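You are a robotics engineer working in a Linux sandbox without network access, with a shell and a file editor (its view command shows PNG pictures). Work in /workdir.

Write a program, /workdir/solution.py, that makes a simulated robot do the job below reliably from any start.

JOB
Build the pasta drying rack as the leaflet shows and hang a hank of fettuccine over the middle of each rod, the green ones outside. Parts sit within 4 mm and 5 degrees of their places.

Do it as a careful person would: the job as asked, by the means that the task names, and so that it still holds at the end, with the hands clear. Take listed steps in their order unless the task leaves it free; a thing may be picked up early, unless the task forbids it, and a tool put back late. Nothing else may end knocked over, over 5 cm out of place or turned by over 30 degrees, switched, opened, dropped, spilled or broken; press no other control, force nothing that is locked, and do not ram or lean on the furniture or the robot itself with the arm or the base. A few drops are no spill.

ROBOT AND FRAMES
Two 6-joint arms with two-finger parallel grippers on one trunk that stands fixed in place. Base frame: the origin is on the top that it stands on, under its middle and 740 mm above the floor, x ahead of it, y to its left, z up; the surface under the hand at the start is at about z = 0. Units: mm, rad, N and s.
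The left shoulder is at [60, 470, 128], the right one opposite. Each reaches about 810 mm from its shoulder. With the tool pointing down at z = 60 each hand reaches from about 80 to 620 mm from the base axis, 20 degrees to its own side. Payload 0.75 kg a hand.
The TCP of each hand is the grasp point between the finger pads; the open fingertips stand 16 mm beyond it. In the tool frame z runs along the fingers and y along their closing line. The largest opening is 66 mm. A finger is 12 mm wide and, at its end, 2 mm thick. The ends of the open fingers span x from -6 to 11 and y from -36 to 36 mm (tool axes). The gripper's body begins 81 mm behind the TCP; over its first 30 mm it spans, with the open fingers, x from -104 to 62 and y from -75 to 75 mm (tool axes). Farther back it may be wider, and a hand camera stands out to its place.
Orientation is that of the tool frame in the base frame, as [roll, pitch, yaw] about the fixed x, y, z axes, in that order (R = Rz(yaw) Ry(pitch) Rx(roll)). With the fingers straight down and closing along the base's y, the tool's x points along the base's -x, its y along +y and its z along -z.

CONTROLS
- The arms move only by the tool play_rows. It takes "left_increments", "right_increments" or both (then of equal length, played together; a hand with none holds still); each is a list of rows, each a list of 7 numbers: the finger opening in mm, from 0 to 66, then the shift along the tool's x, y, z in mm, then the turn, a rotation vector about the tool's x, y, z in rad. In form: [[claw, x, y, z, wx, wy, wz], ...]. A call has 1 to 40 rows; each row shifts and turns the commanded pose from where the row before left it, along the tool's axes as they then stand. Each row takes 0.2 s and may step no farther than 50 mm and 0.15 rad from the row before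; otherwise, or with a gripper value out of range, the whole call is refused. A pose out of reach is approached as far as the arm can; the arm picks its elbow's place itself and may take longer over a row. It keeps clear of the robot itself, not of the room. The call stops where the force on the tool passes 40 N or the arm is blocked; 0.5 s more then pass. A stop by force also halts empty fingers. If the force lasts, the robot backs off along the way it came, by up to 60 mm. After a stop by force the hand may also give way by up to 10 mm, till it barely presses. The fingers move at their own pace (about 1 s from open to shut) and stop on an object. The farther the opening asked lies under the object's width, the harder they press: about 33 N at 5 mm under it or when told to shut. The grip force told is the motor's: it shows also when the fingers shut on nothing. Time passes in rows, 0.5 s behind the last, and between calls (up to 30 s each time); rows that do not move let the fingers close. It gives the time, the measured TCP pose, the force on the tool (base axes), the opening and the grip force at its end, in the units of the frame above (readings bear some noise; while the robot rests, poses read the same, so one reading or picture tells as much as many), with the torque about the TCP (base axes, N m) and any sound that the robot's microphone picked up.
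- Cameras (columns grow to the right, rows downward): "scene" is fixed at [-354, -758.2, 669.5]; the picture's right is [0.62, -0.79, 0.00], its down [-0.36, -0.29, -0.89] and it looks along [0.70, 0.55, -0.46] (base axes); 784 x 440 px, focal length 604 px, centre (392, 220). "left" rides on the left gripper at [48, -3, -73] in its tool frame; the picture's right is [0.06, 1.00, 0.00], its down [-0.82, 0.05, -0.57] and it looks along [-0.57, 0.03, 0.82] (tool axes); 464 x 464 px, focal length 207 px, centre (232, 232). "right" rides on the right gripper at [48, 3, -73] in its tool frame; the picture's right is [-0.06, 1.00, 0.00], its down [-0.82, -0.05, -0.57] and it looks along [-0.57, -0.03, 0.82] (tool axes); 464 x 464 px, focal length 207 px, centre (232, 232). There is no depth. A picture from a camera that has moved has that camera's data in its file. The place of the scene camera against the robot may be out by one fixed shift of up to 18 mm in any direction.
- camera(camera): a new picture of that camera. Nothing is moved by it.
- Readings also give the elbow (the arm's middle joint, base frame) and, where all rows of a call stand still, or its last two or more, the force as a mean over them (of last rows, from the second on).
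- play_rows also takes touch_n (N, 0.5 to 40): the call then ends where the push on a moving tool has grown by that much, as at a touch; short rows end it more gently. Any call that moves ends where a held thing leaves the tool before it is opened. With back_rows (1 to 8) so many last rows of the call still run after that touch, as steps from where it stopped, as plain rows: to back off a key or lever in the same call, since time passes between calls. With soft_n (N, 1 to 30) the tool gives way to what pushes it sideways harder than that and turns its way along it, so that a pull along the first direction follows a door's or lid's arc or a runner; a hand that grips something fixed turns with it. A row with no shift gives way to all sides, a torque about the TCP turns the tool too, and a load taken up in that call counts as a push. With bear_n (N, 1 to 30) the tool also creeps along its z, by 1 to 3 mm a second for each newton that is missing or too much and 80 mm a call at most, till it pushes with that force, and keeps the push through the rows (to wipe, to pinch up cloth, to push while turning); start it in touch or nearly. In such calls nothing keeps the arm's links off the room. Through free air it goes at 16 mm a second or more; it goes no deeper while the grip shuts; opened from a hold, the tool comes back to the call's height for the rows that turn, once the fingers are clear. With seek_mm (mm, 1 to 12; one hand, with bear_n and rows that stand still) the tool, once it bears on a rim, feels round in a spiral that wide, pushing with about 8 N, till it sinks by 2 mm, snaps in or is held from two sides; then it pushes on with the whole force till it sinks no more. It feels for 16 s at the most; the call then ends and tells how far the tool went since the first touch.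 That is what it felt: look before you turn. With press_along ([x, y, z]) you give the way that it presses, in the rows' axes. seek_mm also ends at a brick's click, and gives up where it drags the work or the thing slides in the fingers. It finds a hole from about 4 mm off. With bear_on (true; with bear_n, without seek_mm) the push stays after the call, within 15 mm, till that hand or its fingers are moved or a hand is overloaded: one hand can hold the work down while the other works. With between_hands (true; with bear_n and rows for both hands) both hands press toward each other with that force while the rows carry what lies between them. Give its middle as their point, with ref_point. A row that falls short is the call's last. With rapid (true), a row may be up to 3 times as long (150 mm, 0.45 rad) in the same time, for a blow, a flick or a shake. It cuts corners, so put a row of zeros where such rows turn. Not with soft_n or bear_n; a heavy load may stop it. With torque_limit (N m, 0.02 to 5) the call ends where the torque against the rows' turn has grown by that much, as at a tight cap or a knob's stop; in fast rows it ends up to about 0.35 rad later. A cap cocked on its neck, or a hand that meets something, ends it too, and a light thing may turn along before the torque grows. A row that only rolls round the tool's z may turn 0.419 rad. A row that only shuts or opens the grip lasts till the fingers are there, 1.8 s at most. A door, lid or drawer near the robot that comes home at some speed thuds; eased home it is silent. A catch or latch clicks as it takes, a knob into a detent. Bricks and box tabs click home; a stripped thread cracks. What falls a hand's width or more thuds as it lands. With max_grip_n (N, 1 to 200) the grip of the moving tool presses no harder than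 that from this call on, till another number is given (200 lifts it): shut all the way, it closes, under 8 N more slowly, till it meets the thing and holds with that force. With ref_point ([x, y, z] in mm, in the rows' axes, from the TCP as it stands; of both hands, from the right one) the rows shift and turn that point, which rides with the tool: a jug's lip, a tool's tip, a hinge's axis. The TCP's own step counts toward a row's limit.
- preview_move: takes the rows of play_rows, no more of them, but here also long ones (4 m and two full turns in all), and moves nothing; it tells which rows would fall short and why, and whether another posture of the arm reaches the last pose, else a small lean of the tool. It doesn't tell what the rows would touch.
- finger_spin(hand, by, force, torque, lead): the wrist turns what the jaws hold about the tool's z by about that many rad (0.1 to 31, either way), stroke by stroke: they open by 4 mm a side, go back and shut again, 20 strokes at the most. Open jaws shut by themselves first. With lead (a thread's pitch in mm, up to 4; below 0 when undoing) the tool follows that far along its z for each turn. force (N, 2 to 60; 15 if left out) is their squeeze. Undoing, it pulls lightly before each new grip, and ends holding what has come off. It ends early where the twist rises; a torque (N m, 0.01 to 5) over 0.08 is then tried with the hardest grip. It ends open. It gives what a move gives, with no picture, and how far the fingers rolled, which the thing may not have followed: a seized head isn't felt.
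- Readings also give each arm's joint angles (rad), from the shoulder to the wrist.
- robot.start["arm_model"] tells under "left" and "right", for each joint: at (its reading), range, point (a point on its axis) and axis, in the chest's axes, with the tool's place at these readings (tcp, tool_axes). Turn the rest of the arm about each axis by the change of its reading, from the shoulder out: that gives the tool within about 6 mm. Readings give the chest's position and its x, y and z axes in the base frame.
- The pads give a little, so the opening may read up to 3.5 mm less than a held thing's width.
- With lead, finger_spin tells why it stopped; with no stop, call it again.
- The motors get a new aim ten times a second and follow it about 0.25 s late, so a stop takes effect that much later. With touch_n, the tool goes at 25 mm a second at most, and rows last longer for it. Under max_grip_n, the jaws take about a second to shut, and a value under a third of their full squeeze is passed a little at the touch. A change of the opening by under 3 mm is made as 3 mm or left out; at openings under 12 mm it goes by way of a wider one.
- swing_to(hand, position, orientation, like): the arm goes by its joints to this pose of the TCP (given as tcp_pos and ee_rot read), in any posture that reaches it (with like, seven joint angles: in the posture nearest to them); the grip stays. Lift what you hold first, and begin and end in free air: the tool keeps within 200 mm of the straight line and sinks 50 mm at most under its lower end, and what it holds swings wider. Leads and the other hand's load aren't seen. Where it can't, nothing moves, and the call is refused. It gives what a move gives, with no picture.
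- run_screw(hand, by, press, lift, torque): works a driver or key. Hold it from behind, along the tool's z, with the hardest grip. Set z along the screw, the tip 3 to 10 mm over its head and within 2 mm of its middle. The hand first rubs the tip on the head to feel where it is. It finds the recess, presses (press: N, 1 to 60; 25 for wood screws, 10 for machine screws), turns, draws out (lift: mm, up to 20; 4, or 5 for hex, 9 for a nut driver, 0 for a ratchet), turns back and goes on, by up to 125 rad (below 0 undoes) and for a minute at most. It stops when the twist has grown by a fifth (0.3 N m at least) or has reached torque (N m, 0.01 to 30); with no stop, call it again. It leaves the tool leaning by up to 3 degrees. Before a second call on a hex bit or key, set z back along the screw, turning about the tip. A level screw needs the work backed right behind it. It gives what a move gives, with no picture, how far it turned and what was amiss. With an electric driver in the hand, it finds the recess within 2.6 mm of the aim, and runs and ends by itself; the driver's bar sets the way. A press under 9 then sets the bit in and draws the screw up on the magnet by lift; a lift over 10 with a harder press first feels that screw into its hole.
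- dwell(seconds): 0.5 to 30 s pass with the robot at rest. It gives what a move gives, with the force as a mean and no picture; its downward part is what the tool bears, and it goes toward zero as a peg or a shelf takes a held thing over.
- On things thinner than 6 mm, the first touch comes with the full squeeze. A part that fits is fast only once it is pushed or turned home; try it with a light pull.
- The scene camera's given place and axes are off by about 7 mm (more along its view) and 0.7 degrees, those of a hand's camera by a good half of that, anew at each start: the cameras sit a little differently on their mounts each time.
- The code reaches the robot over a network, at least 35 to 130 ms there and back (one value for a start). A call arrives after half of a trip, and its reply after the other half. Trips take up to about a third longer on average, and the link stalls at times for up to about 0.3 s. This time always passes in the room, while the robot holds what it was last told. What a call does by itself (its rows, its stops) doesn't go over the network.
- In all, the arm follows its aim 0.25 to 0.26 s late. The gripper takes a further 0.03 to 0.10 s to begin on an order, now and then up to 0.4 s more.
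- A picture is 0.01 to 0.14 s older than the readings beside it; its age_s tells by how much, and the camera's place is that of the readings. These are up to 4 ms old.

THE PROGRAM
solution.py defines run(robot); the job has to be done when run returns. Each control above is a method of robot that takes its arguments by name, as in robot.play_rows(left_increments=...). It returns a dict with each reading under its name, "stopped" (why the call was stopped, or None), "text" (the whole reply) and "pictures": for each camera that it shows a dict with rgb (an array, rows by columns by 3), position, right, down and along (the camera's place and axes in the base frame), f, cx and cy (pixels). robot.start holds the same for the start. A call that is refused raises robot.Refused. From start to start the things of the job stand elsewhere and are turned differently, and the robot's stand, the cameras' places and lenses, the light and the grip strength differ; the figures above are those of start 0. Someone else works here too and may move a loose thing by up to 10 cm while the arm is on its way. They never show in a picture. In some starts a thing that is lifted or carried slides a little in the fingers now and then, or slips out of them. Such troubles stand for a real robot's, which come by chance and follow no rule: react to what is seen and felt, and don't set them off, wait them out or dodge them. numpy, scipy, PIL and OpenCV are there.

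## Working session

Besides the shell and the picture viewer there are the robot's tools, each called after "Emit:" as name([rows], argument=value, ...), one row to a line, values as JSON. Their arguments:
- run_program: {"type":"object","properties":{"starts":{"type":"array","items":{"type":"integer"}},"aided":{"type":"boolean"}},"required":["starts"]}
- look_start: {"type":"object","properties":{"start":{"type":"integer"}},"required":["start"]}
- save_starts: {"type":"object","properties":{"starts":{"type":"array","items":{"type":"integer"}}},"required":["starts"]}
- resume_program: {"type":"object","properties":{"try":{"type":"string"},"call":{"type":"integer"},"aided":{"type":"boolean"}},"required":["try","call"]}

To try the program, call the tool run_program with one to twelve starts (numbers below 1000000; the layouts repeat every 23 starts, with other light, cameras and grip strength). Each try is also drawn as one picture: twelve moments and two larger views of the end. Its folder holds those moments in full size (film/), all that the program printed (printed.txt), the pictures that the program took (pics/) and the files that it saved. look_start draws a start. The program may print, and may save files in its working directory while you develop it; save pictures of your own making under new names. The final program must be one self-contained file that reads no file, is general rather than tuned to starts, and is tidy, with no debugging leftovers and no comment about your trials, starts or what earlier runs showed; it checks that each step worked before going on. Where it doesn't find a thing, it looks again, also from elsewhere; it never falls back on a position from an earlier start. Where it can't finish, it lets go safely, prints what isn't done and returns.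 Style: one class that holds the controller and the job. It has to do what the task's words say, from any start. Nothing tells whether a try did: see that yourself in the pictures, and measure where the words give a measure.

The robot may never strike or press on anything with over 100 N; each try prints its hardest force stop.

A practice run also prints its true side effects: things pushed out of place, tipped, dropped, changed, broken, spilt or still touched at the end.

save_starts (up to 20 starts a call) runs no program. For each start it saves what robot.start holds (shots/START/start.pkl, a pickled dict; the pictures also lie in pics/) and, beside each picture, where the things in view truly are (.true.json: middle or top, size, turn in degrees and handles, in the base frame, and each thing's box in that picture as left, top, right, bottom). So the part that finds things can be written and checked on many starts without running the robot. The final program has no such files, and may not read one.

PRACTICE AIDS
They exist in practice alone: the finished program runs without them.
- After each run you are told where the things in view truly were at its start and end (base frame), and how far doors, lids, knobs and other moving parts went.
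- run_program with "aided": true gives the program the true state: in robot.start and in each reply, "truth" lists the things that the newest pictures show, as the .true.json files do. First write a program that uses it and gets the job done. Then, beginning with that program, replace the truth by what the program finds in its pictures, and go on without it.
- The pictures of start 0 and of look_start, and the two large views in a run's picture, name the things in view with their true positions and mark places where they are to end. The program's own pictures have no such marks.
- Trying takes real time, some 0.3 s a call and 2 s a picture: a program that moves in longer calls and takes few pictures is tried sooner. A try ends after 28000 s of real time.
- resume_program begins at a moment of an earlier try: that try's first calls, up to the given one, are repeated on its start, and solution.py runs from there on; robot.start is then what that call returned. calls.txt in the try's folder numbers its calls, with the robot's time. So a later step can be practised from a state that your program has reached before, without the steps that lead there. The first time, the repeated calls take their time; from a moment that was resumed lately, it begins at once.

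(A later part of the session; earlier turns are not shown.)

```bash
cd /workdir && cat src/d_core.py
```

```text
# ---------------------------------------------------------------- the job

class Trouble(Exception):
    """A step did not go as it should."""


class RackBuilder:
    """Holds the estimate of the scene, drives the arms and does the job."""

    OFFSET_SD = np.array([1.2, 1.2, 1.2, 2.5, 3.0, 4.0]) * DEG
    SAG_SD = np.array([0, 0.002, 0.003, 0.01, 0.02, 0])
    SLACK_SD = np.array([0.002, 0.002, 0.002, 0.004, 0.003, 0.004])
    MOUNT_SD = np.array([3, 3, 5, 0.005, 0.005, 0.005])
    SAG = np.array([0, 2.2, 2.6, 9.7, 1.7, 0]) / 1000
    FRICTION = np.array([2.2, 3.8, 2.8, 2.2, 3.6, 2.6]) / 1000
    LOAD_FRICTION = np.array([0, 1.2, 1.2, 0, 0, 0]) / 1000
    REVERSAL = np.array([0.7, 2, 2.5, 3, 3, 3]) / 1000

    def __init__(self, robot):
        self.robot = robot
        self.random = np.random.default_rng(0)
        self.hands = [self.make_hand(name, robot.start) for name in ("left", "right")]
        self.read(robot.start)
        for hand in self.hands:
            hand.aim = hand.measured_at = hand.reading
            hand.command = hand.reading - 0.75 * self.SAG * gravity_torques(hand.shoulder, hand.reading)
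        self.clear_estimate()

    def make_hand(self, name, start):
        joints = start["arm_model"][name]
        sign = np.sign(joints["axis"][0][2])
        return Record(name=name, shoulder=np.add(start["chest position"], joints["point"][1]),
                      signs=np.array([sign, 1, 1, sign, 1, sign]), claw=66.0, load=None, grip=None,
                      given_mount=inverse(self.reported_pose(name, start)) @ camera_pose(start["pictures"][name]),
                      way=np.zeros(6), rest=np.zeros(6))

    def other(self, hand):
        return self.hands[hand is self.hands[0]]

    # ------------------------------------------------------------ the estimate

    def clear_estimate(self):
        """Knows nothing of the scene. Till it is surveyed, the hands stay high and away from the back."""
        self.covariance = np.zeros((0, 0))
        for hand in self.hands:
            hand.errors, hand.mount = np.zeros((3, 6)), hand.given_mount
            hand.slot = self.add_states(np.diag(np.r_[self.OFFSET_SD, self.SAG_SD, self.SLACK_SD, self.MOUNT_SD] ** 2))
        self.eyes = [Record(pose=np.eye(4), slot=self.add_states(np.zeros((6, 6)))) for _ in range(4)]
        self.parts, self.steps, self.base, self.target = [], [], None, None
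        self.floor, self.fences = 200.0, [fence((520, 900), (-900, 900), 330)]

    def add_states(self, covariance):
        n = len(self.covariance)
        self.covariance = np.pad(self.covariance, (0, len(covariance)))
        self.covariance[n:, n:] = covariance
        return np.arange(n, len(self.covariance))

    def add_part(self, kind, T, covariance, ground=None):
        part = Record(kind=kind, shape=MODELS[kind], holder=None, seat=None, quality=None, lost=False,
                      searches=0, failures=0, bad_grips=[], slot=self.add_states(np.zeros((6, 6))))
        self.parts.append(part)
        self.reset(part, T, covariance, ground=ground)
        return part

    def reset(self, part, T, covariance, holder=None, ground=None):
        """Starts a part's estimate anew at pose T, fixed to a hand, to another part or to the room."""
        if part.holder:
            part.holder.load = None
        if part.seat:
            part.seat.part = None
        if holder:
            holder.load = part
        part.holder, part.ground, part.seat, part.doubts, part.lift = holder, ground, None, 0, LIFT
        part.pose = inverse(self.frame(part)) @ T
        self.transform(part.slot, np.zeros((6, 6)), covariance)

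    def transform(self, slot, J, noise):
        """Maps the errors of six states by J and adds noise to them."""
        self.covariance[slot] = J @ self.covariance[slot]
        self.covariance[:, slot] = self.covariance[:, slot] @ J.T
        self.covariance[np.ix_(slot, slot)] += noise

    def loosen(self, part, covariance):
        self.transform(part.slot, np.eye(6), covariance)

    def jostle(self):
        """Allows for the rack having been nudged, and for its parts having shifted within their play."""
        self.loosen(self.base, spread(self.base.pose, 0.6, 0, 0, 0.15))
        for part in self.parts:
            if part.seat:
                fit, home = FITS[part.kind], part.seat.home
                pivot = adjoint(shift(fit.tips.mean(0)))
                part.pose = home @ motion(0.85 * twist_between(home, part.pose))
                self.transform(part.slot, 0.85 * np.eye(6), 0.28 * pivot @ spread(home, *fit.slack) @ pivot.T)

    @staticmethod
    def reported_pose(name, reply):
        return pose(Rotation.from_euler("xyz", reply[name + "_ee_rot"]).as_matrix(), reply[name + "_tcp_pos"])

    def read(self, reply):
        """Takes from a reply the fingers' openings, and the joint angles that give the tools' poses."""
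        for hand in self.hands:
            hand.width = reply[hand.name + "_gripper_width"]
            q = np.delete(reply[hand.name + "_joint angles"], 2) * hand.signs
            for _ in range(2):
                T = forward(hand.shoulder, q)
                q = q + np.linalg.solve(tool_twists(hand.shoulder, q), twist_between(T, self.reported_pose(hand.name, reply)))
            hand.reading = q

    @staticmethod
    def slack_kept(hand, q):
        """The share of each joint's slack, as last measured, that still holds in posture q."""
        return np.exp(-np.abs(q - hand.measured_at) / 0.3 - norm(q - hand.measured_at) / 0.8)

    def age_slack(self, hand):
        keep = 0.97 * self.slack_kept(hand, hand.reading)
        hand.errors[2] *= keep
        self.transform(hand.slot[12:18], np.diag(keep), np.diag((1 - keep ** 2) * self.SLACK_SD ** 2))
        hand.measured_at = hand.reading

    def joint_error(self, hand, q):
        return (hand.errors[0] + hand.errors[1] * gravity_torques(hand.shoulder, q)
                + hand.errors[2] * self.slack_kept(hand, q))

    def joints(self, hand):
        return hand.reading + self.joint_error(hand, hand.reading)

    def tool(self, hand):
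        return forward(hand.shoulder, self.joints(hand))

    def camera(self, hand):
        return self.tool(hand) @ hand.mount

    def frame(self, part):
        return self.tool(part.holder) if part.holder else self.where(part.ground) if part.ground else np.eye(4)

    def where(self, part):
        return self.frame(part) @ part.pose

    def tool_jacobian(self, hand):
        twists = joint_twists(hand.shoulder, self.joints(hand))
        J = np.zeros((6, len(self.covariance)))
        J[:, hand.slot[:18]] = np.hstack([twists, twists * gravity_torques(hand.shoulder, hand.reading), twists])
        return J

    def camera_jacobian(self, hand):
        J = self.tool_jacobian(hand)
        J[:, hand.slot[18:]] = adjoint(self.camera(hand))
        return J

    def part_jacobian(self, part):
        J = (self.tool_jacobian(part.holder) if part.holder else self.part_jacobian(part.ground) if part.ground
             else np.zeros((6, len(self.covariance))))
        J[:, part.slot] = adjoint(self.where(part))
        return J

    def sight_jacobian(self, hand, part):
        """How the states move a part, in its own axes, against a hand's camera."""
        return adjoint(inverse(self.where(part))) @ (self.part_jacobian(part) - self.camera_jacobian(hand))

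    def update(self, A, fit, floor):
        """Kalman update by an edge fit; A maps the states to the fitted twist."""
        damping = np.linalg.inv(np.eye(6) + fit.information @ floor)
        information, evidence = damping @ fit.information, damping @ fit.evidence
        PA = self.covariance @ A.T
        gain = PA @ np.linalg.inv(np.eye(6) + information @ A @ PA)
        step = gain @ evidence
        self.covariance -= gain @ information @ PA.T
        self.covariance = (self.covariance + self.covariance.T) / 2
        for hand in self.hands:
            hand.errors += step[hand.slot[:18]].reshape(3, 6)
            hand.mount = hand.mount @ motion(step[hand.slot[18:]])
        for thing in self.parts + self.eyes:
            thing.pose = thing.pose @ motion(step[thing.slot])

    def add_eye(self, hand):
        """Keeps a camera's present pose among the states, so that later pictures correct it too."""
        eye = Record(pose=self.camera(hand), slot=self.eyes.pop(0).slot)
        J = adjoint(inverse(eye.pose)) @ self.camera_jacobian(hand)
        self.covariance[eye.slot] = J @ self.covariance
        self.covariance[:, eye.slot] = self.covariance @ J.T
        self.eyes.append(eye)
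        return eye

    # ------------------------------------------------------------ looking

    def mask_robot(self, view, hand):
        """Marks in the view's depth image what the hand's own fingers and the other arm hide."""
        balls = moved(inverse(view.eye.pose), self.arm_balls(self.other(hand)))
        cells = np.stack(np.meshgrid(*[np.arange(1.5, n, 4) for n in view.size]), -1)
        rays = unit(np.dstack([(cells - view.centre) / view.f, np.ones(cells.shape[:2])])).astype(np.float32)
        along = rays @ balls[:, :3].T.astype(np.float32)
        inside = np.square(balls[:, 3] + 1) + np.square(along) - np.square(balls[:, :3]).sum(1)
        reach = np.where((inside > 0) & (along > 0), along - np.sqrt(np.abs(inside)), np.inf).min(-1)
        depth = cv2.erode((reach * rays[..., 2]).astype(np.float32), np.ones((2, 2)))
        view.depth = cv2.resize(depth, tuple(view.size.tolist()), interpolation=cv2.INTER_NEAREST)
        for hull in FINGER_HULLS:
            for side in (1, -1):
                points = apply(inverse(hand.mount), (hull + Y * hand.width / 2) * [1, side, 1])
                outline = cv2.convexHull(np.rint(project(view, points)).astype(np.int32))
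                cv2.fillConvexPoly(view.depth, outline, 0)
                cv2.polylines(view.depth, [outline], True, 0, 5)
        rail = project(view, apply(inverse(hand.mount), np.array([17.0, 0, -75])))
        view.depth[max(int(rail[1]) - 12, 380):] = 0

    def fit_fingers(self, view, hand):
        """Finds where the camera sits on the hand from the outline of the empty fingers."""
        ends = FINGER_EDGES + Y * hand.width / 2
        shape = model([box((0, 1), (0, 1), (0, 1))], [(e, [Z, -Z], False) for e in np.vstack([ends, ends * [1, -1, 1]])])
        M = inverse(hand.mount)
        A = np.zeros((6, len(self.covariance)))
        A[:, hand.slot[18:]] = -adjoint(hand.mount)
        fit = fit_edges(view, shape, M, A @ self.covariance @ A.T)
        if fit and fit.quality > 0.5:
            self.update(A, fit, np.diag([0.3, 0.1, 0.3, 0.003, 0.003, 0.003]) ** 2)

    def occluders(self, part, camera):
        back = inverse(camera)
        T = self.where(part)
        solids = []
        for thing in self.parts:
            if thing is not part and not thing.lost:
                U = self.where(thing)
                sight, at = T[:3, 3] - camera[:3, 3], U[:3, 3] - camera[:3, 3]
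                aside = at - sight * np.clip(at @ sight / (sight @ sight), 0, 1)
                if norm(aside) < thing.shape.radius + part.shape.radius:
                    solids.append((thing.shape.boxes, back @ U))
        return solids

    def leeway(self, part):
        """How a part may have moved unseen: slid in the fingers, or been nudged where it lies."""
        if part.holder:
            J = adjoint(inverse(part.pose) @ shift(8 * Z))
            return J @ np.diag(np.square([4, 0.5, 4, 1.5 * DEG, 6 * DEG, DEG])) @ J.T
        if part.kind not in FITS:
            return spread(self.where(part), 5, 0, 0, 2)
        return spread(self.where(part), 4, 2, 2.5, 3)

    def measure(self, view, hand, part):
        """Fits one part to a view and, if the fit is good, updates the estimate by it. A poor
        fit of a part that can move is tried again as if it had."""
        camera, A = self.camera(hand), self.sight_jacobian(hand, part)
        M, doubt, others = inverse(camera) @ self.where(part), A @ self.covariance @ A.T, self.occluders(part, camera)
        fit = fit_edges(view, part.shape, M, doubt, others)
        if fit is None or fit.count < 12:
            return
        if fit.count >= (12 if part.holder else 40) and not part.seat:
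            for scale in (1, 9) if part.holder else (1,):
                if fit.quality < 0.7 or (part.holder and scale == 1):
                    again = fit_edges(view, part.shape, M, doubt + scale * self.leeway(part), others)
                    if again and again.quality > max(fit.quality + (0.07 if part.holder else 0.15), 0.62):
                        self.loosen(part, scale * self.leeway(part))
                        fit = again
        view.fits.append((part, fit))
        part.quality = fit.quality
        part.doubts = 0 if fit.quality > 0.7 else part.doubts + (fit.quality < 0.5 and fit.count >= 25)
        if fit.quality >= 0.55:
            sight = apply(M, fit.points).mean(0) @ M[:3, :3]
            level, turn = MODEL_ERRORS.get(part.kind, (0.1, 0.001))
            floor = np.diag(np.repeat([level, turn], 3) ** 2)
            floor[:3, :3] += np.outer(sight, sight) * (0.05 if part.holder is hand else 0.25 / part.shape.girth) ** 2
            self.update(A, fit, floor)

    def look(self, hand, calibrate=False):
        """Takes a picture with a hand's camera and fits all known parts to it, sure ones first."""
        view = make_view(self.robot.camera(camera=hand.name)["pictures"][hand.name])
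        for either in self.hands:
            self.age_slack(either)
        if calibrate:
            self.fit_fingers(view, hand)
        view.eye = self.add_eye(hand)
        self.mask_robot(view, hand)
        for part in self.parts:
            part.quality = None
            if part.holder:
                self.loosen(part, np.diag(np.repeat([0.1, 0.001], 3) ** 2))
        self.measure_all(view, hand, self.parts)
        return view

    def measure_all(self, view, hand, parts):
        for part in sorted(parts, key=lambda part: (part.doubts, part.kind != "base", -part.shape.radius)):
            if not part.lost and norm((self.where(part) - view.eye.pose)[:3, 3]) < 520:
                self.measure(view, hand, part)

    # ------------------------------------------------------------ clearance

    def arm_balls(self, hand):
        q = self.joints(hand)
        return np.vstack([link_balls(hand.shoulder, q), foot_balls(hand.shoulder),
                          moved(forward(hand.shoulder, q), gripper_balls(hand.width))])

    def solids(self, but=()):
        return self.fences + [(part.shape.boxes, self.where(part)) for part in self.parts
                              if not part.lost and all(part is not other for other in but)]

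    def clearance_test(self, hand, opening, solids, carried=None, alone=False):
        """A function that gives the arm's least gap to the room in a posture."""
        own = gripper_balls(opening)
        if carried is not None:
            own = np.vstack([own, carried])
        robot = np.vstack([TRUNK_BALLS, foot_balls(self.other(hand).shoulder) if alone else self.arm_balls(self.other(hand))])
        foot = foot_balls(hand.shoulder)

        def gap(q):
            tool = moved(forward(hand.shoulder, q), own)
            balls = np.vstack([tool, link_balls(hand.shoulder, q)])
            return min(gap_to_solids(balls, solids), (tool[:, 2] - tool[:, 3]).min() - self.floor,
                       gap_between(balls, robot) - 12, gap_between(tool, foot))
        return gap

    def clearance_now(self, hand):
        load = hand.load
        return self.clearance_test(hand, max(hand.claw, hand.width), self.solids(but=[load]),
                                   moved(load.pose, part_balls(load.shape)) if load else None)

    def route(self, hand, goal):
        """A collision-free way in joint space from where the arm is to the goal, or None."""
        start, gap = self.joints(hand), self.clearance_now(hand)
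        reach = np.array([550, 550, 400, 200, 220, 120])
        ends = [(q, min(gap(q), 22) - 2) for q in (start, goal)]
        known = {}

        def free(a, b):
            key = a.tobytes() + b.tobytes()
            if key not in known:
                path = np.linspace(a, b, int(norm((b - a) * reach) / 18) + 2)
                order = np.argsort(np.arange(len(path)) * 0.618 % 1)
                known[key] = all(gap(q) > min([20] + [g + 0.12 * norm((q - end) * reach) for end, g in ends])
                                 for q in path[order])
            return known[key]

        def raised(q, by):
            straight_up = solve(hand.shoulder, shift(400 * by * Z) @ forward(hand.shoulder, q))
            return [q] if not by else [up for up in (straight_up, q - by * np.eye(6)[1]) if up is not None]

        lifts = (0, 0.1, 0.2, 0.35, 0.5, 0.7)
        for a, b in sorted(((a, b) for a in lifts for b in lifts), key=sum):
            for first in raised(start, a):
                for last in raised(goal, b):
                    if free(start, first) and free(last, goal) and free(first, last):
                        return [first, last, goal]
        for _ in range(300):
            first, last = (np.clip(q + self.random.normal(size=6) * 0.3 - 0.3 * np.eye(6)[1], JOINT_LOW, JOINT_HIGH)
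                           for q in (start, goal))
            if free(start, first) and free(last, goal) and free(first, last):
                return [first, last, goal]
        return None

    # ------------------------------------------------------------ moving

    def play(self, hand, commands, **options):
        """Sends joint commands, one a row, as the tool's steps between them."""
        for i in range(0, len(commands), 40):
            poses = [forward(hand.shoulder, q) for q in [hand.command, *commands[i:i + 40]]]
            rows = [[float(hand.claw), *twist_between(A, B).tolist()] for A, B in zip(poses, poses[1:])]
            reply = self.robot.play_rows(**{hand.name + "_increments": rows}, **options)
            hand.command = np.array(commands[i:i + 40][-1])
            self.read(reply)
            if reply["stopped"] or "out of reach" in reply["text"]:
                hand.command = hand.aim = hand.reading
                raise Trouble(f"the {hand.name} arm was stopped: {reply['stopped'] or 'out of reach'}")
            if hand.load and not hand.claw and not self.grips(hand):
                raise Trouble(f"the {hand.load.kind} has left the {hand.name} hand")

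    @staticmethod
    def grips(hand):
        return -5 < hand.width - hand.grip.width < 4

    def lead(self, hand, q):
        """How far the command must be ahead of the joints, against their sag and friction."""
        torque = gravity_torques(hand.shoulder, q)
        return (self.FRICTION + self.LOAD_FRICTION * np.abs(torque)) * hand.way - self.SAG * torque

    def follow(self, hand, path, pace, free=True):
        """Moves through true joint angles at `pace` mm a row. What the arm falls short by in
        free air is added to the next commands."""
        corners, way_length = [hand.command], norm(path[-1] - self.joints(hand))
        for q in path:
            wanted = q - self.joint_error(hand, q)
            hand.rest = hand.rest * np.exp(-norm(wanted + hand.rest - hand.aim) / 0.7)
            hand.way = np.clip(hand.way + (wanted + hand.rest - hand.aim) / self.REVERSAL, -1, 1)
            hand.aim = wanted + hand.rest
            corners.append(hand.aim + self.lead(hand, wanted))
        fine = np.vstack([np.linspace(a, b, int(np.abs(b - a).max() / 0.03) + 2) for a, b in zip(corners, corners[1:])])
        poses = [forward(hand.shoulder, q) for q in fine]
        steps = [twist_between(A, B) for A, B in zip(poses, poses[1:])]
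        length = np.r_[0, np.cumsum([max(norm(s[:3]), 300 * norm(s[3:]), 200 * np.abs(dq).max(), 1e-9)
                                     for s, dq in zip(steps, np.diff(fine, axis=0))])]
        rows = int(length[-1] / pace) + 1
        strides = np.r_[0.35, 0.7, np.ones(rows - 1), 0.6, 0.3] if rows > 2 else np.ones(rows)
        marks = np.cumsum(strides) / strides.sum() * length[-1]
        self.play(hand, np.array([np.interp(marks, length, column) for column in fine.T]).T)
        if free:
            load = hand.load
            tip = shift(apply(load.pose, FITS[load.kind].tips.mean(0)) if load else 0 * Z)
            twists = adjoint(inverse(tip)) @ tool_twists(hand.shoulder, wanted)
            miss = np.clip(twists @ (wanted - hand.reading), *np.outer((-1, 1), np.repeat([6, 0.02], 3)))
            hand.rest = hand.rest + np.linalg.solve(twists, miss * np.repeat([0.45 if way_length > 0.15 else 0.75, 0.2], 3))

    def travel(self, hand, goal):
        """Moves to a posture by a clear way; tells whether there is one."""
        path = self.route(hand, goal)
        if path:
            self.follow(hand, path, 30 if hand.load else 40)
        return bool(path)

    def glide(self, hand, T, pace=14.0, free=True):
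        """Moves the tool in a straight line to pose T."""
        start = self.tool(hand)
        twist = twist_between(start, T)
        count = int(norm(twist[:3]) / 15) + 1
        path = [solve(hand.shoulder, start @ motion(twist * (i + 1) / count)) for i in range(count)]
        if path[-1] is None:
            raise Trouble(f"the {hand.name} arm cannot reach its aim")
        self.follow(hand, [q for q in path if q is not None], pace, free)

    def settle(self, hand, T, tolerance, tries=4):
        """Glides to T and corrects until the tool is within the tolerance."""
        for _ in range(tries):
            self.glide(hand, T)
            miss = twist_between(T, self.tool(hand))
            if norm(miss[:3]) < tolerance and norm(miss[3:]) < DEG:
                break

    def set_fingers(self, hand, opening, **options):
        hand.claw = opening
        self.play(hand, [hand.command], **options)

    def withdraw(self, hand, height):
        """Takes a hand out of the work as far as the way is clear: an empty one backwards,
        and then straight up to that height."""
        gap, T, path = self.clearance_now(hand), self.tool(hand), []
        least = min(gap(self.joints(hand)), 4) - 2
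        for step, count in ((-10 * T[:3, 2], 0 if hand.load or least >= 2 else 4), (10 * Z, 30)):
            for _ in range(count):
                q = solve(hand.shoulder, shift(step) @ T)
                if q is None or gap(q) < least or T[2, 3] > height:
                    break
                T = shift(step) @ T
                path.append(q)
        if path:
            self.follow(hand, path, 16)

    # ------------------------------------------------------------ the two arms

    @staticmethod
    def swept_balls(hand, postures, opening=66.0):
        return np.vstack([np.vstack([link_balls(hand.shoulder, q), moved(forward(hand.shoulder, q), gripper_balls(opening))])
                          for q in postures])

    def park(self, hand):
        q = np.array([-0.25 * np.sign(hand.shoulder[1]), -0.55, 1.75, 0, 1.5, 0])
        if norm(self.joints(hand) - q) > 0.15 and not self.travel(hand, q):
            raise Trouble(f"the {hand.name} arm cannot get out of the way")

    def make_way(self, hand, postures):
        """Parks the other arm if it stands near any of this arm's coming postures."""
        if gap_between(self.swept_balls(hand, postures), self.arm_balls(self.other(hand))) < 25:
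            self.park(self.other(hand))

    def go(self, hand, q):
        """Travels to a posture, with the other arm parked first if it bars the way."""
        self.make_way(hand, [q])
        if not self.travel(hand, q):
            self.park(self.other(hand))
            if not self.travel(hand, q):
                raise Trouble(f"there is no clear way for the {hand.name} arm")
```

```bash
cd /workdir && cat src/e_find.py src/c_vision.py
```

```text
    # ------------------------------------------------------------ finding things

    def overlook(self, hand, point, reach, views):
        """Looks down on a point from about that far, from a side unlike those of the earlier
        views, and adds the new view to them."""
        options = []
        for azimuth, lean, far in product(np.arange(0, 360, 15) * DEG, (5, 15, 25, 40), (1, 1.2)):
            T = pose(rot_z(azimuth) @ rot_y((180 - lean) * DEG), point) @ shift(-reach * far * Z)
            q = solve(hand.shoulder, T)
            if q is not None:
                side = unit((T @ hand.mount)[:3, 3] - point)
                alike = sum(np.exp(-(norm(side - unit(view.eye.pose[:3, 3] - point)) / 0.4) ** 2) for view in views)
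                options.append((strain(q) + abs(lean - 15) / 40 + 2 * far + 2 * alike + 0.2 * self.random.random(), q))
        self.park(self.other(hand))
        hand.claw = 66.0
        gap = self.clearance_now(hand)
        clear = (q for _, q in sorted(options, key=lambda option: option[0]) if gap(q) > 22)
        if not any(self.travel(hand, q) for q in islice(clear, 4)):
            raise Trouble(f"the {hand.name} camera cannot get a view")
        views.append(self.look(hand, calibrate=True))

    def sight(self, hand, part, T, view):
        """Takes in that the hand's last view shows a part at what the estimate takes for pose T."""
        information = np.diag(np.repeat([4, DEG], 3) ** -2.0)
        fit = Record(information=information, evidence=information @ twist_between(self.where(part), T))
        self.update(self.sight_jacobian(hand, part), fit, np.zeros((6, 6)))
        part.lost = False
        self.measure_all(view, hand, [part])

    def add_level_part(self, kind, T):
        """Adds a thing that stands on the table, somewhere about pose T."""
        turn, height = OUTLINES[kind].rests[0]
        T = level_pose([*T[:2, 3], height], T[:3, 0] * [1, 1, 0]) @ pose(turn)
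        return self.add_part(kind, T, spread(T, 60, 0.4, 0.1, 15))

    def ground_at(self, T):
        """The base or tray that a part at pose T lies on, if any."""
        for part in self.parts:
            if part.kind in ("base", *KITS) and not part.lost:
                if (np.abs(apply(inverse(part.pose), T[:3, 3])[:2]) < OUTLINES[part.kind].half[:2]).all():
                    return part
        return None

    def recognise(self, part, views, reach):
        """Searches the views for a part, and starts its estimate anew where it is found."""
        last = self.where(part)
        part.lost = True
        known = [(other.shape.boxes, self.where(other)) for other in self.parts if not other.lost and other.ground is not part]
        found = search(part.kind, views, known, last, reach, self.random)
        if not found.sure:
            return False
        T = min((found.pose @ twin for twin in twins(part.kind)), key=lambda U: norm(twist_between(last, U)[3:]))
        part.lost, part.doubts = False, 0
        if norm(T[:3, 3] - last[:3, 3]) < 4 and turn_between(part.kind, last, T) < 4 * DEG:
            return True
        if part.kind not in FITS:
            T = level_pose([*T[:2, 3], last[2, 3]], T[:3, 0] * [1, 1, 0]) @ pose(OUTLINES[part.kind].rests[0][0])
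            self.reset(part, T, spread(T, 5, 0.4, 0.1, 2))
        elif part.seat and norm(T[:3, 3] - self.seat_pose(part.seat)[:3, 3]) < 8:
            self.loosen(part, self.leeway(part))
        else:
            T = level_pose(T[:3, 3], T[:3, 0]) if part.kind == "rod" else T
            self.reset(part, T, spread(T, 3, 3, 3, 3), ground=self.ground_at(T))
        return True

    def find(self, part):
        """Looks for a lost part round its last place from several sides, farther each time,
        and checks what it finds from nearer by."""
        place = self.where(part)[:3, 3]
        hands = sorted((hand for hand in self.hands if not hand.load), key=lambda hand: norm(hand.shoulder - place))
        hand, views = hands[-(part.searches == 2)], []
        part.searches += 1
        height = 2 * max(height for _, height in OUTLINES[part.kind].rests) if part.kind in FITS else 200
        for either in self.hands:
            self.withdraw(either, height + 50)
        self.floor = height
        for _ in range(3):
            self.overlook(hand, place * [1, 1, part.seat is not None], 290, views)
        if self.recognise(part, views, 60 + 70 * part.searches) and part.kind in FITS:
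            for _ in range(2):
                self.overlook(hand, self.where(part)[:3, 3], 170, views)
            self.recognise(part, views[-3:], 15)
        self.floor = 0.0
        if part.lost:
            raise Trouble(f"a {part.kind} is not to be seen")
        self.measure_all(views[-1], hand, [part])
        part.searches = 0

    def survey_tray(self, hand):
        """Finds the tray on a hand's side, and which of its parts lie in their places."""
        place, views = np.array([330, 0.55 * hand.shoulder[1], 0]), []
        kinds = [kind for kind in KITS if all(part.kind != kind for part in self.parts)]
        for _ in range(4):
            self.overlook(hand, place, 320, views)
            found = max((search_tray(kind, views[-1], place, self.random) for kind in kinds), key=lambda fit: fit.merit + fit.kit)
            if found.merit > SURE and found.kit > 0.75:
                break
        else:
            raise Trouble(f"no tray is to be seen on the {hand.name}")
        tray, views = self.add_level_part(found.kind, found.pose), views[-1:]
        self.sight(hand, tray, found.pose, views[0])
        kit = [self.add_part(kind, tray.pose @ shift(at), spread(tray.pose, 1.5, 0.5, 0.7, 1), tray) for kind, at in KITS[tray.kind]]
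        self.measure_all(views[0], hand, kit)
        for _ in range(3):
            self.overlook(hand, tray.pose[:3, 3], 290, views)
        if sum(self.recognise(part, views[1:], 0) for part in kit) < 3 or not self.recognise(tray, views[1:], 0):
            raise Trouble(f"the pictures of the {tray.kind} do not agree")
        return tray, views[1:]

    def survey_base(self, hand, place):
        """Finds the base with one hand's camera; the second hand thereby learns the first one's frame."""
        views = []
        if self.base:
            self.base.lost = True
        for count in range(1, 8):
            self.overlook(hand, place, 290, views)
            if count >= 3:
                known = [(part.shape.boxes, self.where(part)) for part in self.parts if not part.lost]
                found = search("base", views[-3:], known, self.base.pose if self.base else shift(place), 200, self.random)
                if found.merit > SURE:
                    self.base = self.base or self.add_level_part("base", found.pose)
                    T = max((found.pose @ twin for twin in twins("base")), key=lambda U: U[:3, 0] @ self.base.pose[:3, 0])
                    return self.sight(hand, self.base, T, views[-1])
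        raise Trouble("the base is not to be seen")

    def survey(self):
        """Finds the trays with their parts, the leaflet and the base."""
        self.clear_estimate()
        for hand in self.hands:
            self.look(hand, calibrate=True)
        fences, places = [fence((700, 900), (-900, 900), 900)], []
        for hand in self.hands:
            tray, views = self.survey_tray(hand)
            places.append(tray.pose[:3, 3])
            fences.append(fence((150, 900), tray.pose[1, 3] + np.sign(hand.shoulder[1]) * np.array([240, 900]), 100))
            if tray.kind == "pasta tray":
                leaflet = self.add_level_part("leaflet", pose(rot_z(-np.pi / 2), places[-1] + 250 * X))
                if not self.recognise(leaflet, views, 200):
                    leaflet.searches = np.inf
                    fences += self.fences
        for hand in self.hands[::-1]:
            self.survey_base(hand, self.base.pose[:3, 3] if self.base else np.mean(places, axis=0))
        self.floor, self.fences = 0.0, fences
        self.lay_out_seats()


# ---------------------------------------------------------------- pictures

FINGER_EDGES = np.array([[[-5.6, 0.6, 12], [-26.0, 6.3, -46]],
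                         [[6.4, 2.4, 14], [14.1, 20.4, -26]],
                         [[5.0, 0.15, 16], [-2.0, 0.15, 16]]])
FINGER_HULLS = (np.array([[6.4, 0, 16], [-4.5, 0, 16], [6.4, 2.6, 16], [17, 28, -44], [26, 6, -44],
                          [-29, 6.8, -54], [-29, 29, -54], [26, 7, -60]]),
                np.array([[x, y, z] for x, z in ((25, -41), (30, -49), (22, -66), (-24, -58), (-20, -80))
                          for y in (8.5, 29)]))


def camera_pose(picture):
    axes = Rotation.from_matrix(np.array([picture["right"], picture["down"], picture["along"]]).T)
    return pose(axes.as_matrix(), picture["position"])


def project(view, points):
    return points[..., :2] / np.maximum(points[..., 2:], 5) * view.f + view.centre


def make_view(picture):
    """A picture with what the edge search needs: edge strength by direction, at two scales."""
    image = cv2.GaussianBlur(picture["rgb"].astype(np.float32), (0, 0), 0.6)
    maps = []
    for blur, smear in ((0.9, 0.8), (1.2, 2.2)):
        level = np.log(cv2.GaussianBlur(image, (0, 0), blur) + 30)
        gx, gy = cv2.Sobel(level, -1, 1, 0, scale=1 / 8), cv2.Sobel(level, -1, 0, 1, scale=1 / 8)
        xx, xy, yy = (gx * gx).sum(2), (gx * gy).sum(2), (gy * gy).sum(2)
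        layers = []
        for c, s in circle(1.0, 0, 180, 12)[:-1]:
            across = np.sqrt(np.maximum(c * c * xx + 2 * c * s * xy + s * s * yy, 0)).astype(np.float32)
            keen = (across ** 2 / (xx + yy + 1e-6)) ** 4
            layers.append(cv2.GaussianBlur(keen * across / (across + 0.025), (0, 0), smear))
        layers = np.array(layers)
        maps.append(layers - 0.5 * np.array([cv2.GaussianBlur(m, (0, 0), 4 * smear) for m in layers]))
    height, width = image.shape[:2]
    return Record(image=image, maps=maps, f=picture["f"], size=np.array([width, height]),
                  centre=np.array([picture["cx"], picture["cy"]]) - 0.5,
                  depth=np.full((height, width), np.inf, np.float32), fits=[])


def lookup(view, layer, pixels, *index):
    u = np.clip(np.rint(pixels), 0, view.size - 1).astype(int)
    return layer[(*index, u[..., 1], u[..., 0])]


def in_view(view, points):
    """Which points (camera axes) lie in the picture and are not behind the robot."""
    pixels = project(view, points)
    inside = (points[..., 2] > 25) & (pixels > 4).all(-1) & (pixels < view.size - 5).all(-1)
    return inside & (points[..., 2] < lookup(view, view.depth, pixels))


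def edge_samples(view, shape, M, others=(), spacing=6.0):
    """Points on the visible edges of a shape at pose M in the camera, and their directions."""
    eye = inverse(M)[:3, 3]
    facing = (shape.normals * (eye - shape.ends[:, :1])).sum(-1) > 0
    ends = shape.ends[np.where(shape.smooth, facing[:, 0] != facing[:, 1], facing.any(1))]
    seen = apply(M, ends)
    z = np.maximum(seen[..., 2], 25)
    length = norm(np.diff(seen[..., :2] / z[..., None], axis=1)[:, 0], axis=1) * view.f
    count = np.where(length > 2.5, np.clip(length / spacing, 1, 60), 0).astype(int)
    edge = np.repeat(np.arange(len(ends)), count)
    t = (np.arange(len(edge)) - np.repeat(np.cumsum(count) - count, count) + 0.5) / count[edge]
    t = t * z[edge, 0] / (t * z[edge, 0] + (1 - t) * z[edge, 1])
    along = ends[edge, 1] - ends[edge, 0]
    points = ends[edge, 0] + along * t[:, None]
    keep = in_view(view, apply(M, points))
    for boxes, pose_in_camera in list(others) + ([] if shape.convex else [(shape.boxes, M)]):
        back = inverse(pose_in_camera)
        keep[keep] = ~hidden(boxes, back[:3, 3], apply(back @ M, points[keep]))
    return points[keep], unit(along[keep]), edge[keep]


def pixel_frames(view, M, points, along):
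    """Pixels of edge points, the edges' normals there, and how the pixels follow a twist."""
    seen = apply(M, points)
    pixels = project(view, seen)
    tangent = unit(project(view, apply(M, points + 0.3 * along)) - pixels)
    slope = np.concatenate([np.tile(np.eye(2), (len(seen), 1, 1)), -(seen[:, :2] / seen[:, 2:])[..., None]], 2)
    slope = slope * (view.f / seen[:, 2])[:, None, None] @ M[:3, :3]
    jacobian = np.concatenate([slope, np.cross(points[:, None], slope)], 2)
    return pixels, np.c_[-tangent[:, 1], tangent[:, 0]], jacobian


def direction_bins(normals):
    return np.rint(np.arctan2(normals[..., 1], normals[..., 0]) / np.pi * 12).astype(int) % 12


def edge_peaks(view, pixels, normals, reach=4):
    """Offsets along the normals at which the colour changes fastest, and how clearly (0 to 1)."""
    offsets = np.arange(-reach - 1, reach + 1.1, 0.5)
    profile = 0
    for aside in range(-2, 3):
        at = (pixels + aside * normals[:, ::-1] * [1, -1])[:, None] + normals[:, None] * offsets[:, None]
        at = at.astype(np.float32)
        profile = profile + cv2.remap(view.image, at[..., 0], at[..., 1], cv2.INTER_LINEAR,
                                      borderMode=cv2.BORDER_REPLICATE) / 5
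    slope = norm(profile[:, 2:] - profile[:, :-2], axis=2)
    before, top, after = slope[:, :-2], slope[:, 1:-1], slope[:, 2:]
    clear = np.clip((top - 2.5) / 7, 0, 1) * (top > before) * (top >= after)
    clear *= np.minimum(1, 4 * top / (top.max(1, keepdims=True) + 1e-6))
    fine = 0.25 * (before - after) / np.minimum(before - 2 * top + after, -1e-6)
    return offsets[2:-2] + np.clip(fine, -0.25, 0.25), clear


def rough_fit(view, shape, M, covariance, others):
    """The twist, among those that the covariance allows, that lays the most edges on edges."""
    values, vectors = np.linalg.eigh(covariance)
    root = vectors * np.sqrt(np.maximum(values, 0))
    points, along, edge = edge_samples(view, shape, M, others, 9.0)
    if len(points) < 6:
        return np.zeros(6)
    pixels, normals, jacobian = pixel_frames(view, M, points, along)
    jacobian = jacobian @ root
    doubt = np.sqrt(np.square(np.einsum("ni,nij->nj", normals, jacobian)).sum(1).mean())
    if doubt < 0.8:
        return np.zeros(6)
    bins = direction_bins(normals)
    weight = np.bincount(edge)[edge] ** -0.3
    weight /= weight.sum()
    random = np.random.default_rng(0)
    tries = np.vstack([np.zeros(6), random.normal(size=(int(np.clip(500 * doubt, 500, 5000)), 6)) * 1.2])
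    for stage in range(7):
        layer = view.maps[int(doubt * 0.6 ** stage > 2)]
        score = lookup(view, layer, pixels + np.einsum("nij,kj->kni", jacobian, tries), bins) @ weight
        best = tries[np.argsort(0.004 * np.square(tries).sum(1) - score)[:20]]
        tries = np.vstack([best, np.repeat(best, 25, 0) + random.normal(size=(500, 6)) * 0.45 * 0.65 ** stage])
    return root @ best[0]


def fit_edges(view, shape, M, covariance, others=()):
    """Fits a shape to a picture, starting from pose M (camera axes) with that covariance.

    Gives the twist found, the picture's evidence about it in information form, and the
    share of the shape's visible edges that the picture bears out.
    """
    twist = rough_fit(view, shape, M, covariance, others)
    for widths in ((2.0, 1.5), (1.2, 0.9), (0.8, 0.7, 0.7)):
        now = M @ motion(twist)
        points, along, edge = edge_samples(view, shape, now, others)
        if len(points) < 6:
            return None
        pixels, normals, jacobian = pixel_frames(view, now, points, along)
        rows = np.einsum("ni,nij->nj", normals, jacobian)
        offsets, clear = edge_peaks(view, pixels, normals)
        offsets = offsets + (rows @ twist)[:, None]
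        count = np.bincount(edge)[edge]
        for width in widths:
            likely = clear * np.exp(-0.5 * np.square((offsets - (rows @ twist)[:, None]) / width))
            total = likely.sum(1) + 1e-9
            weighted = rows.T * (total / (total + 0.25) / (0.1 + 0.03 * count))
            information, evidence = weighted @ rows, weighted @ ((likely * offsets).sum(1) / total)
            twist = covariance @ np.linalg.solve(np.eye(6) + information @ covariance, evidence)
    agree = np.minimum(1, 1.5 * likely.max(1))
    return Record(twist=twist, information=information, evidence=evidence, count=len(points),
                  quality=np.average(agree, weights=count ** -0.3), points=points, agree=agree)
```

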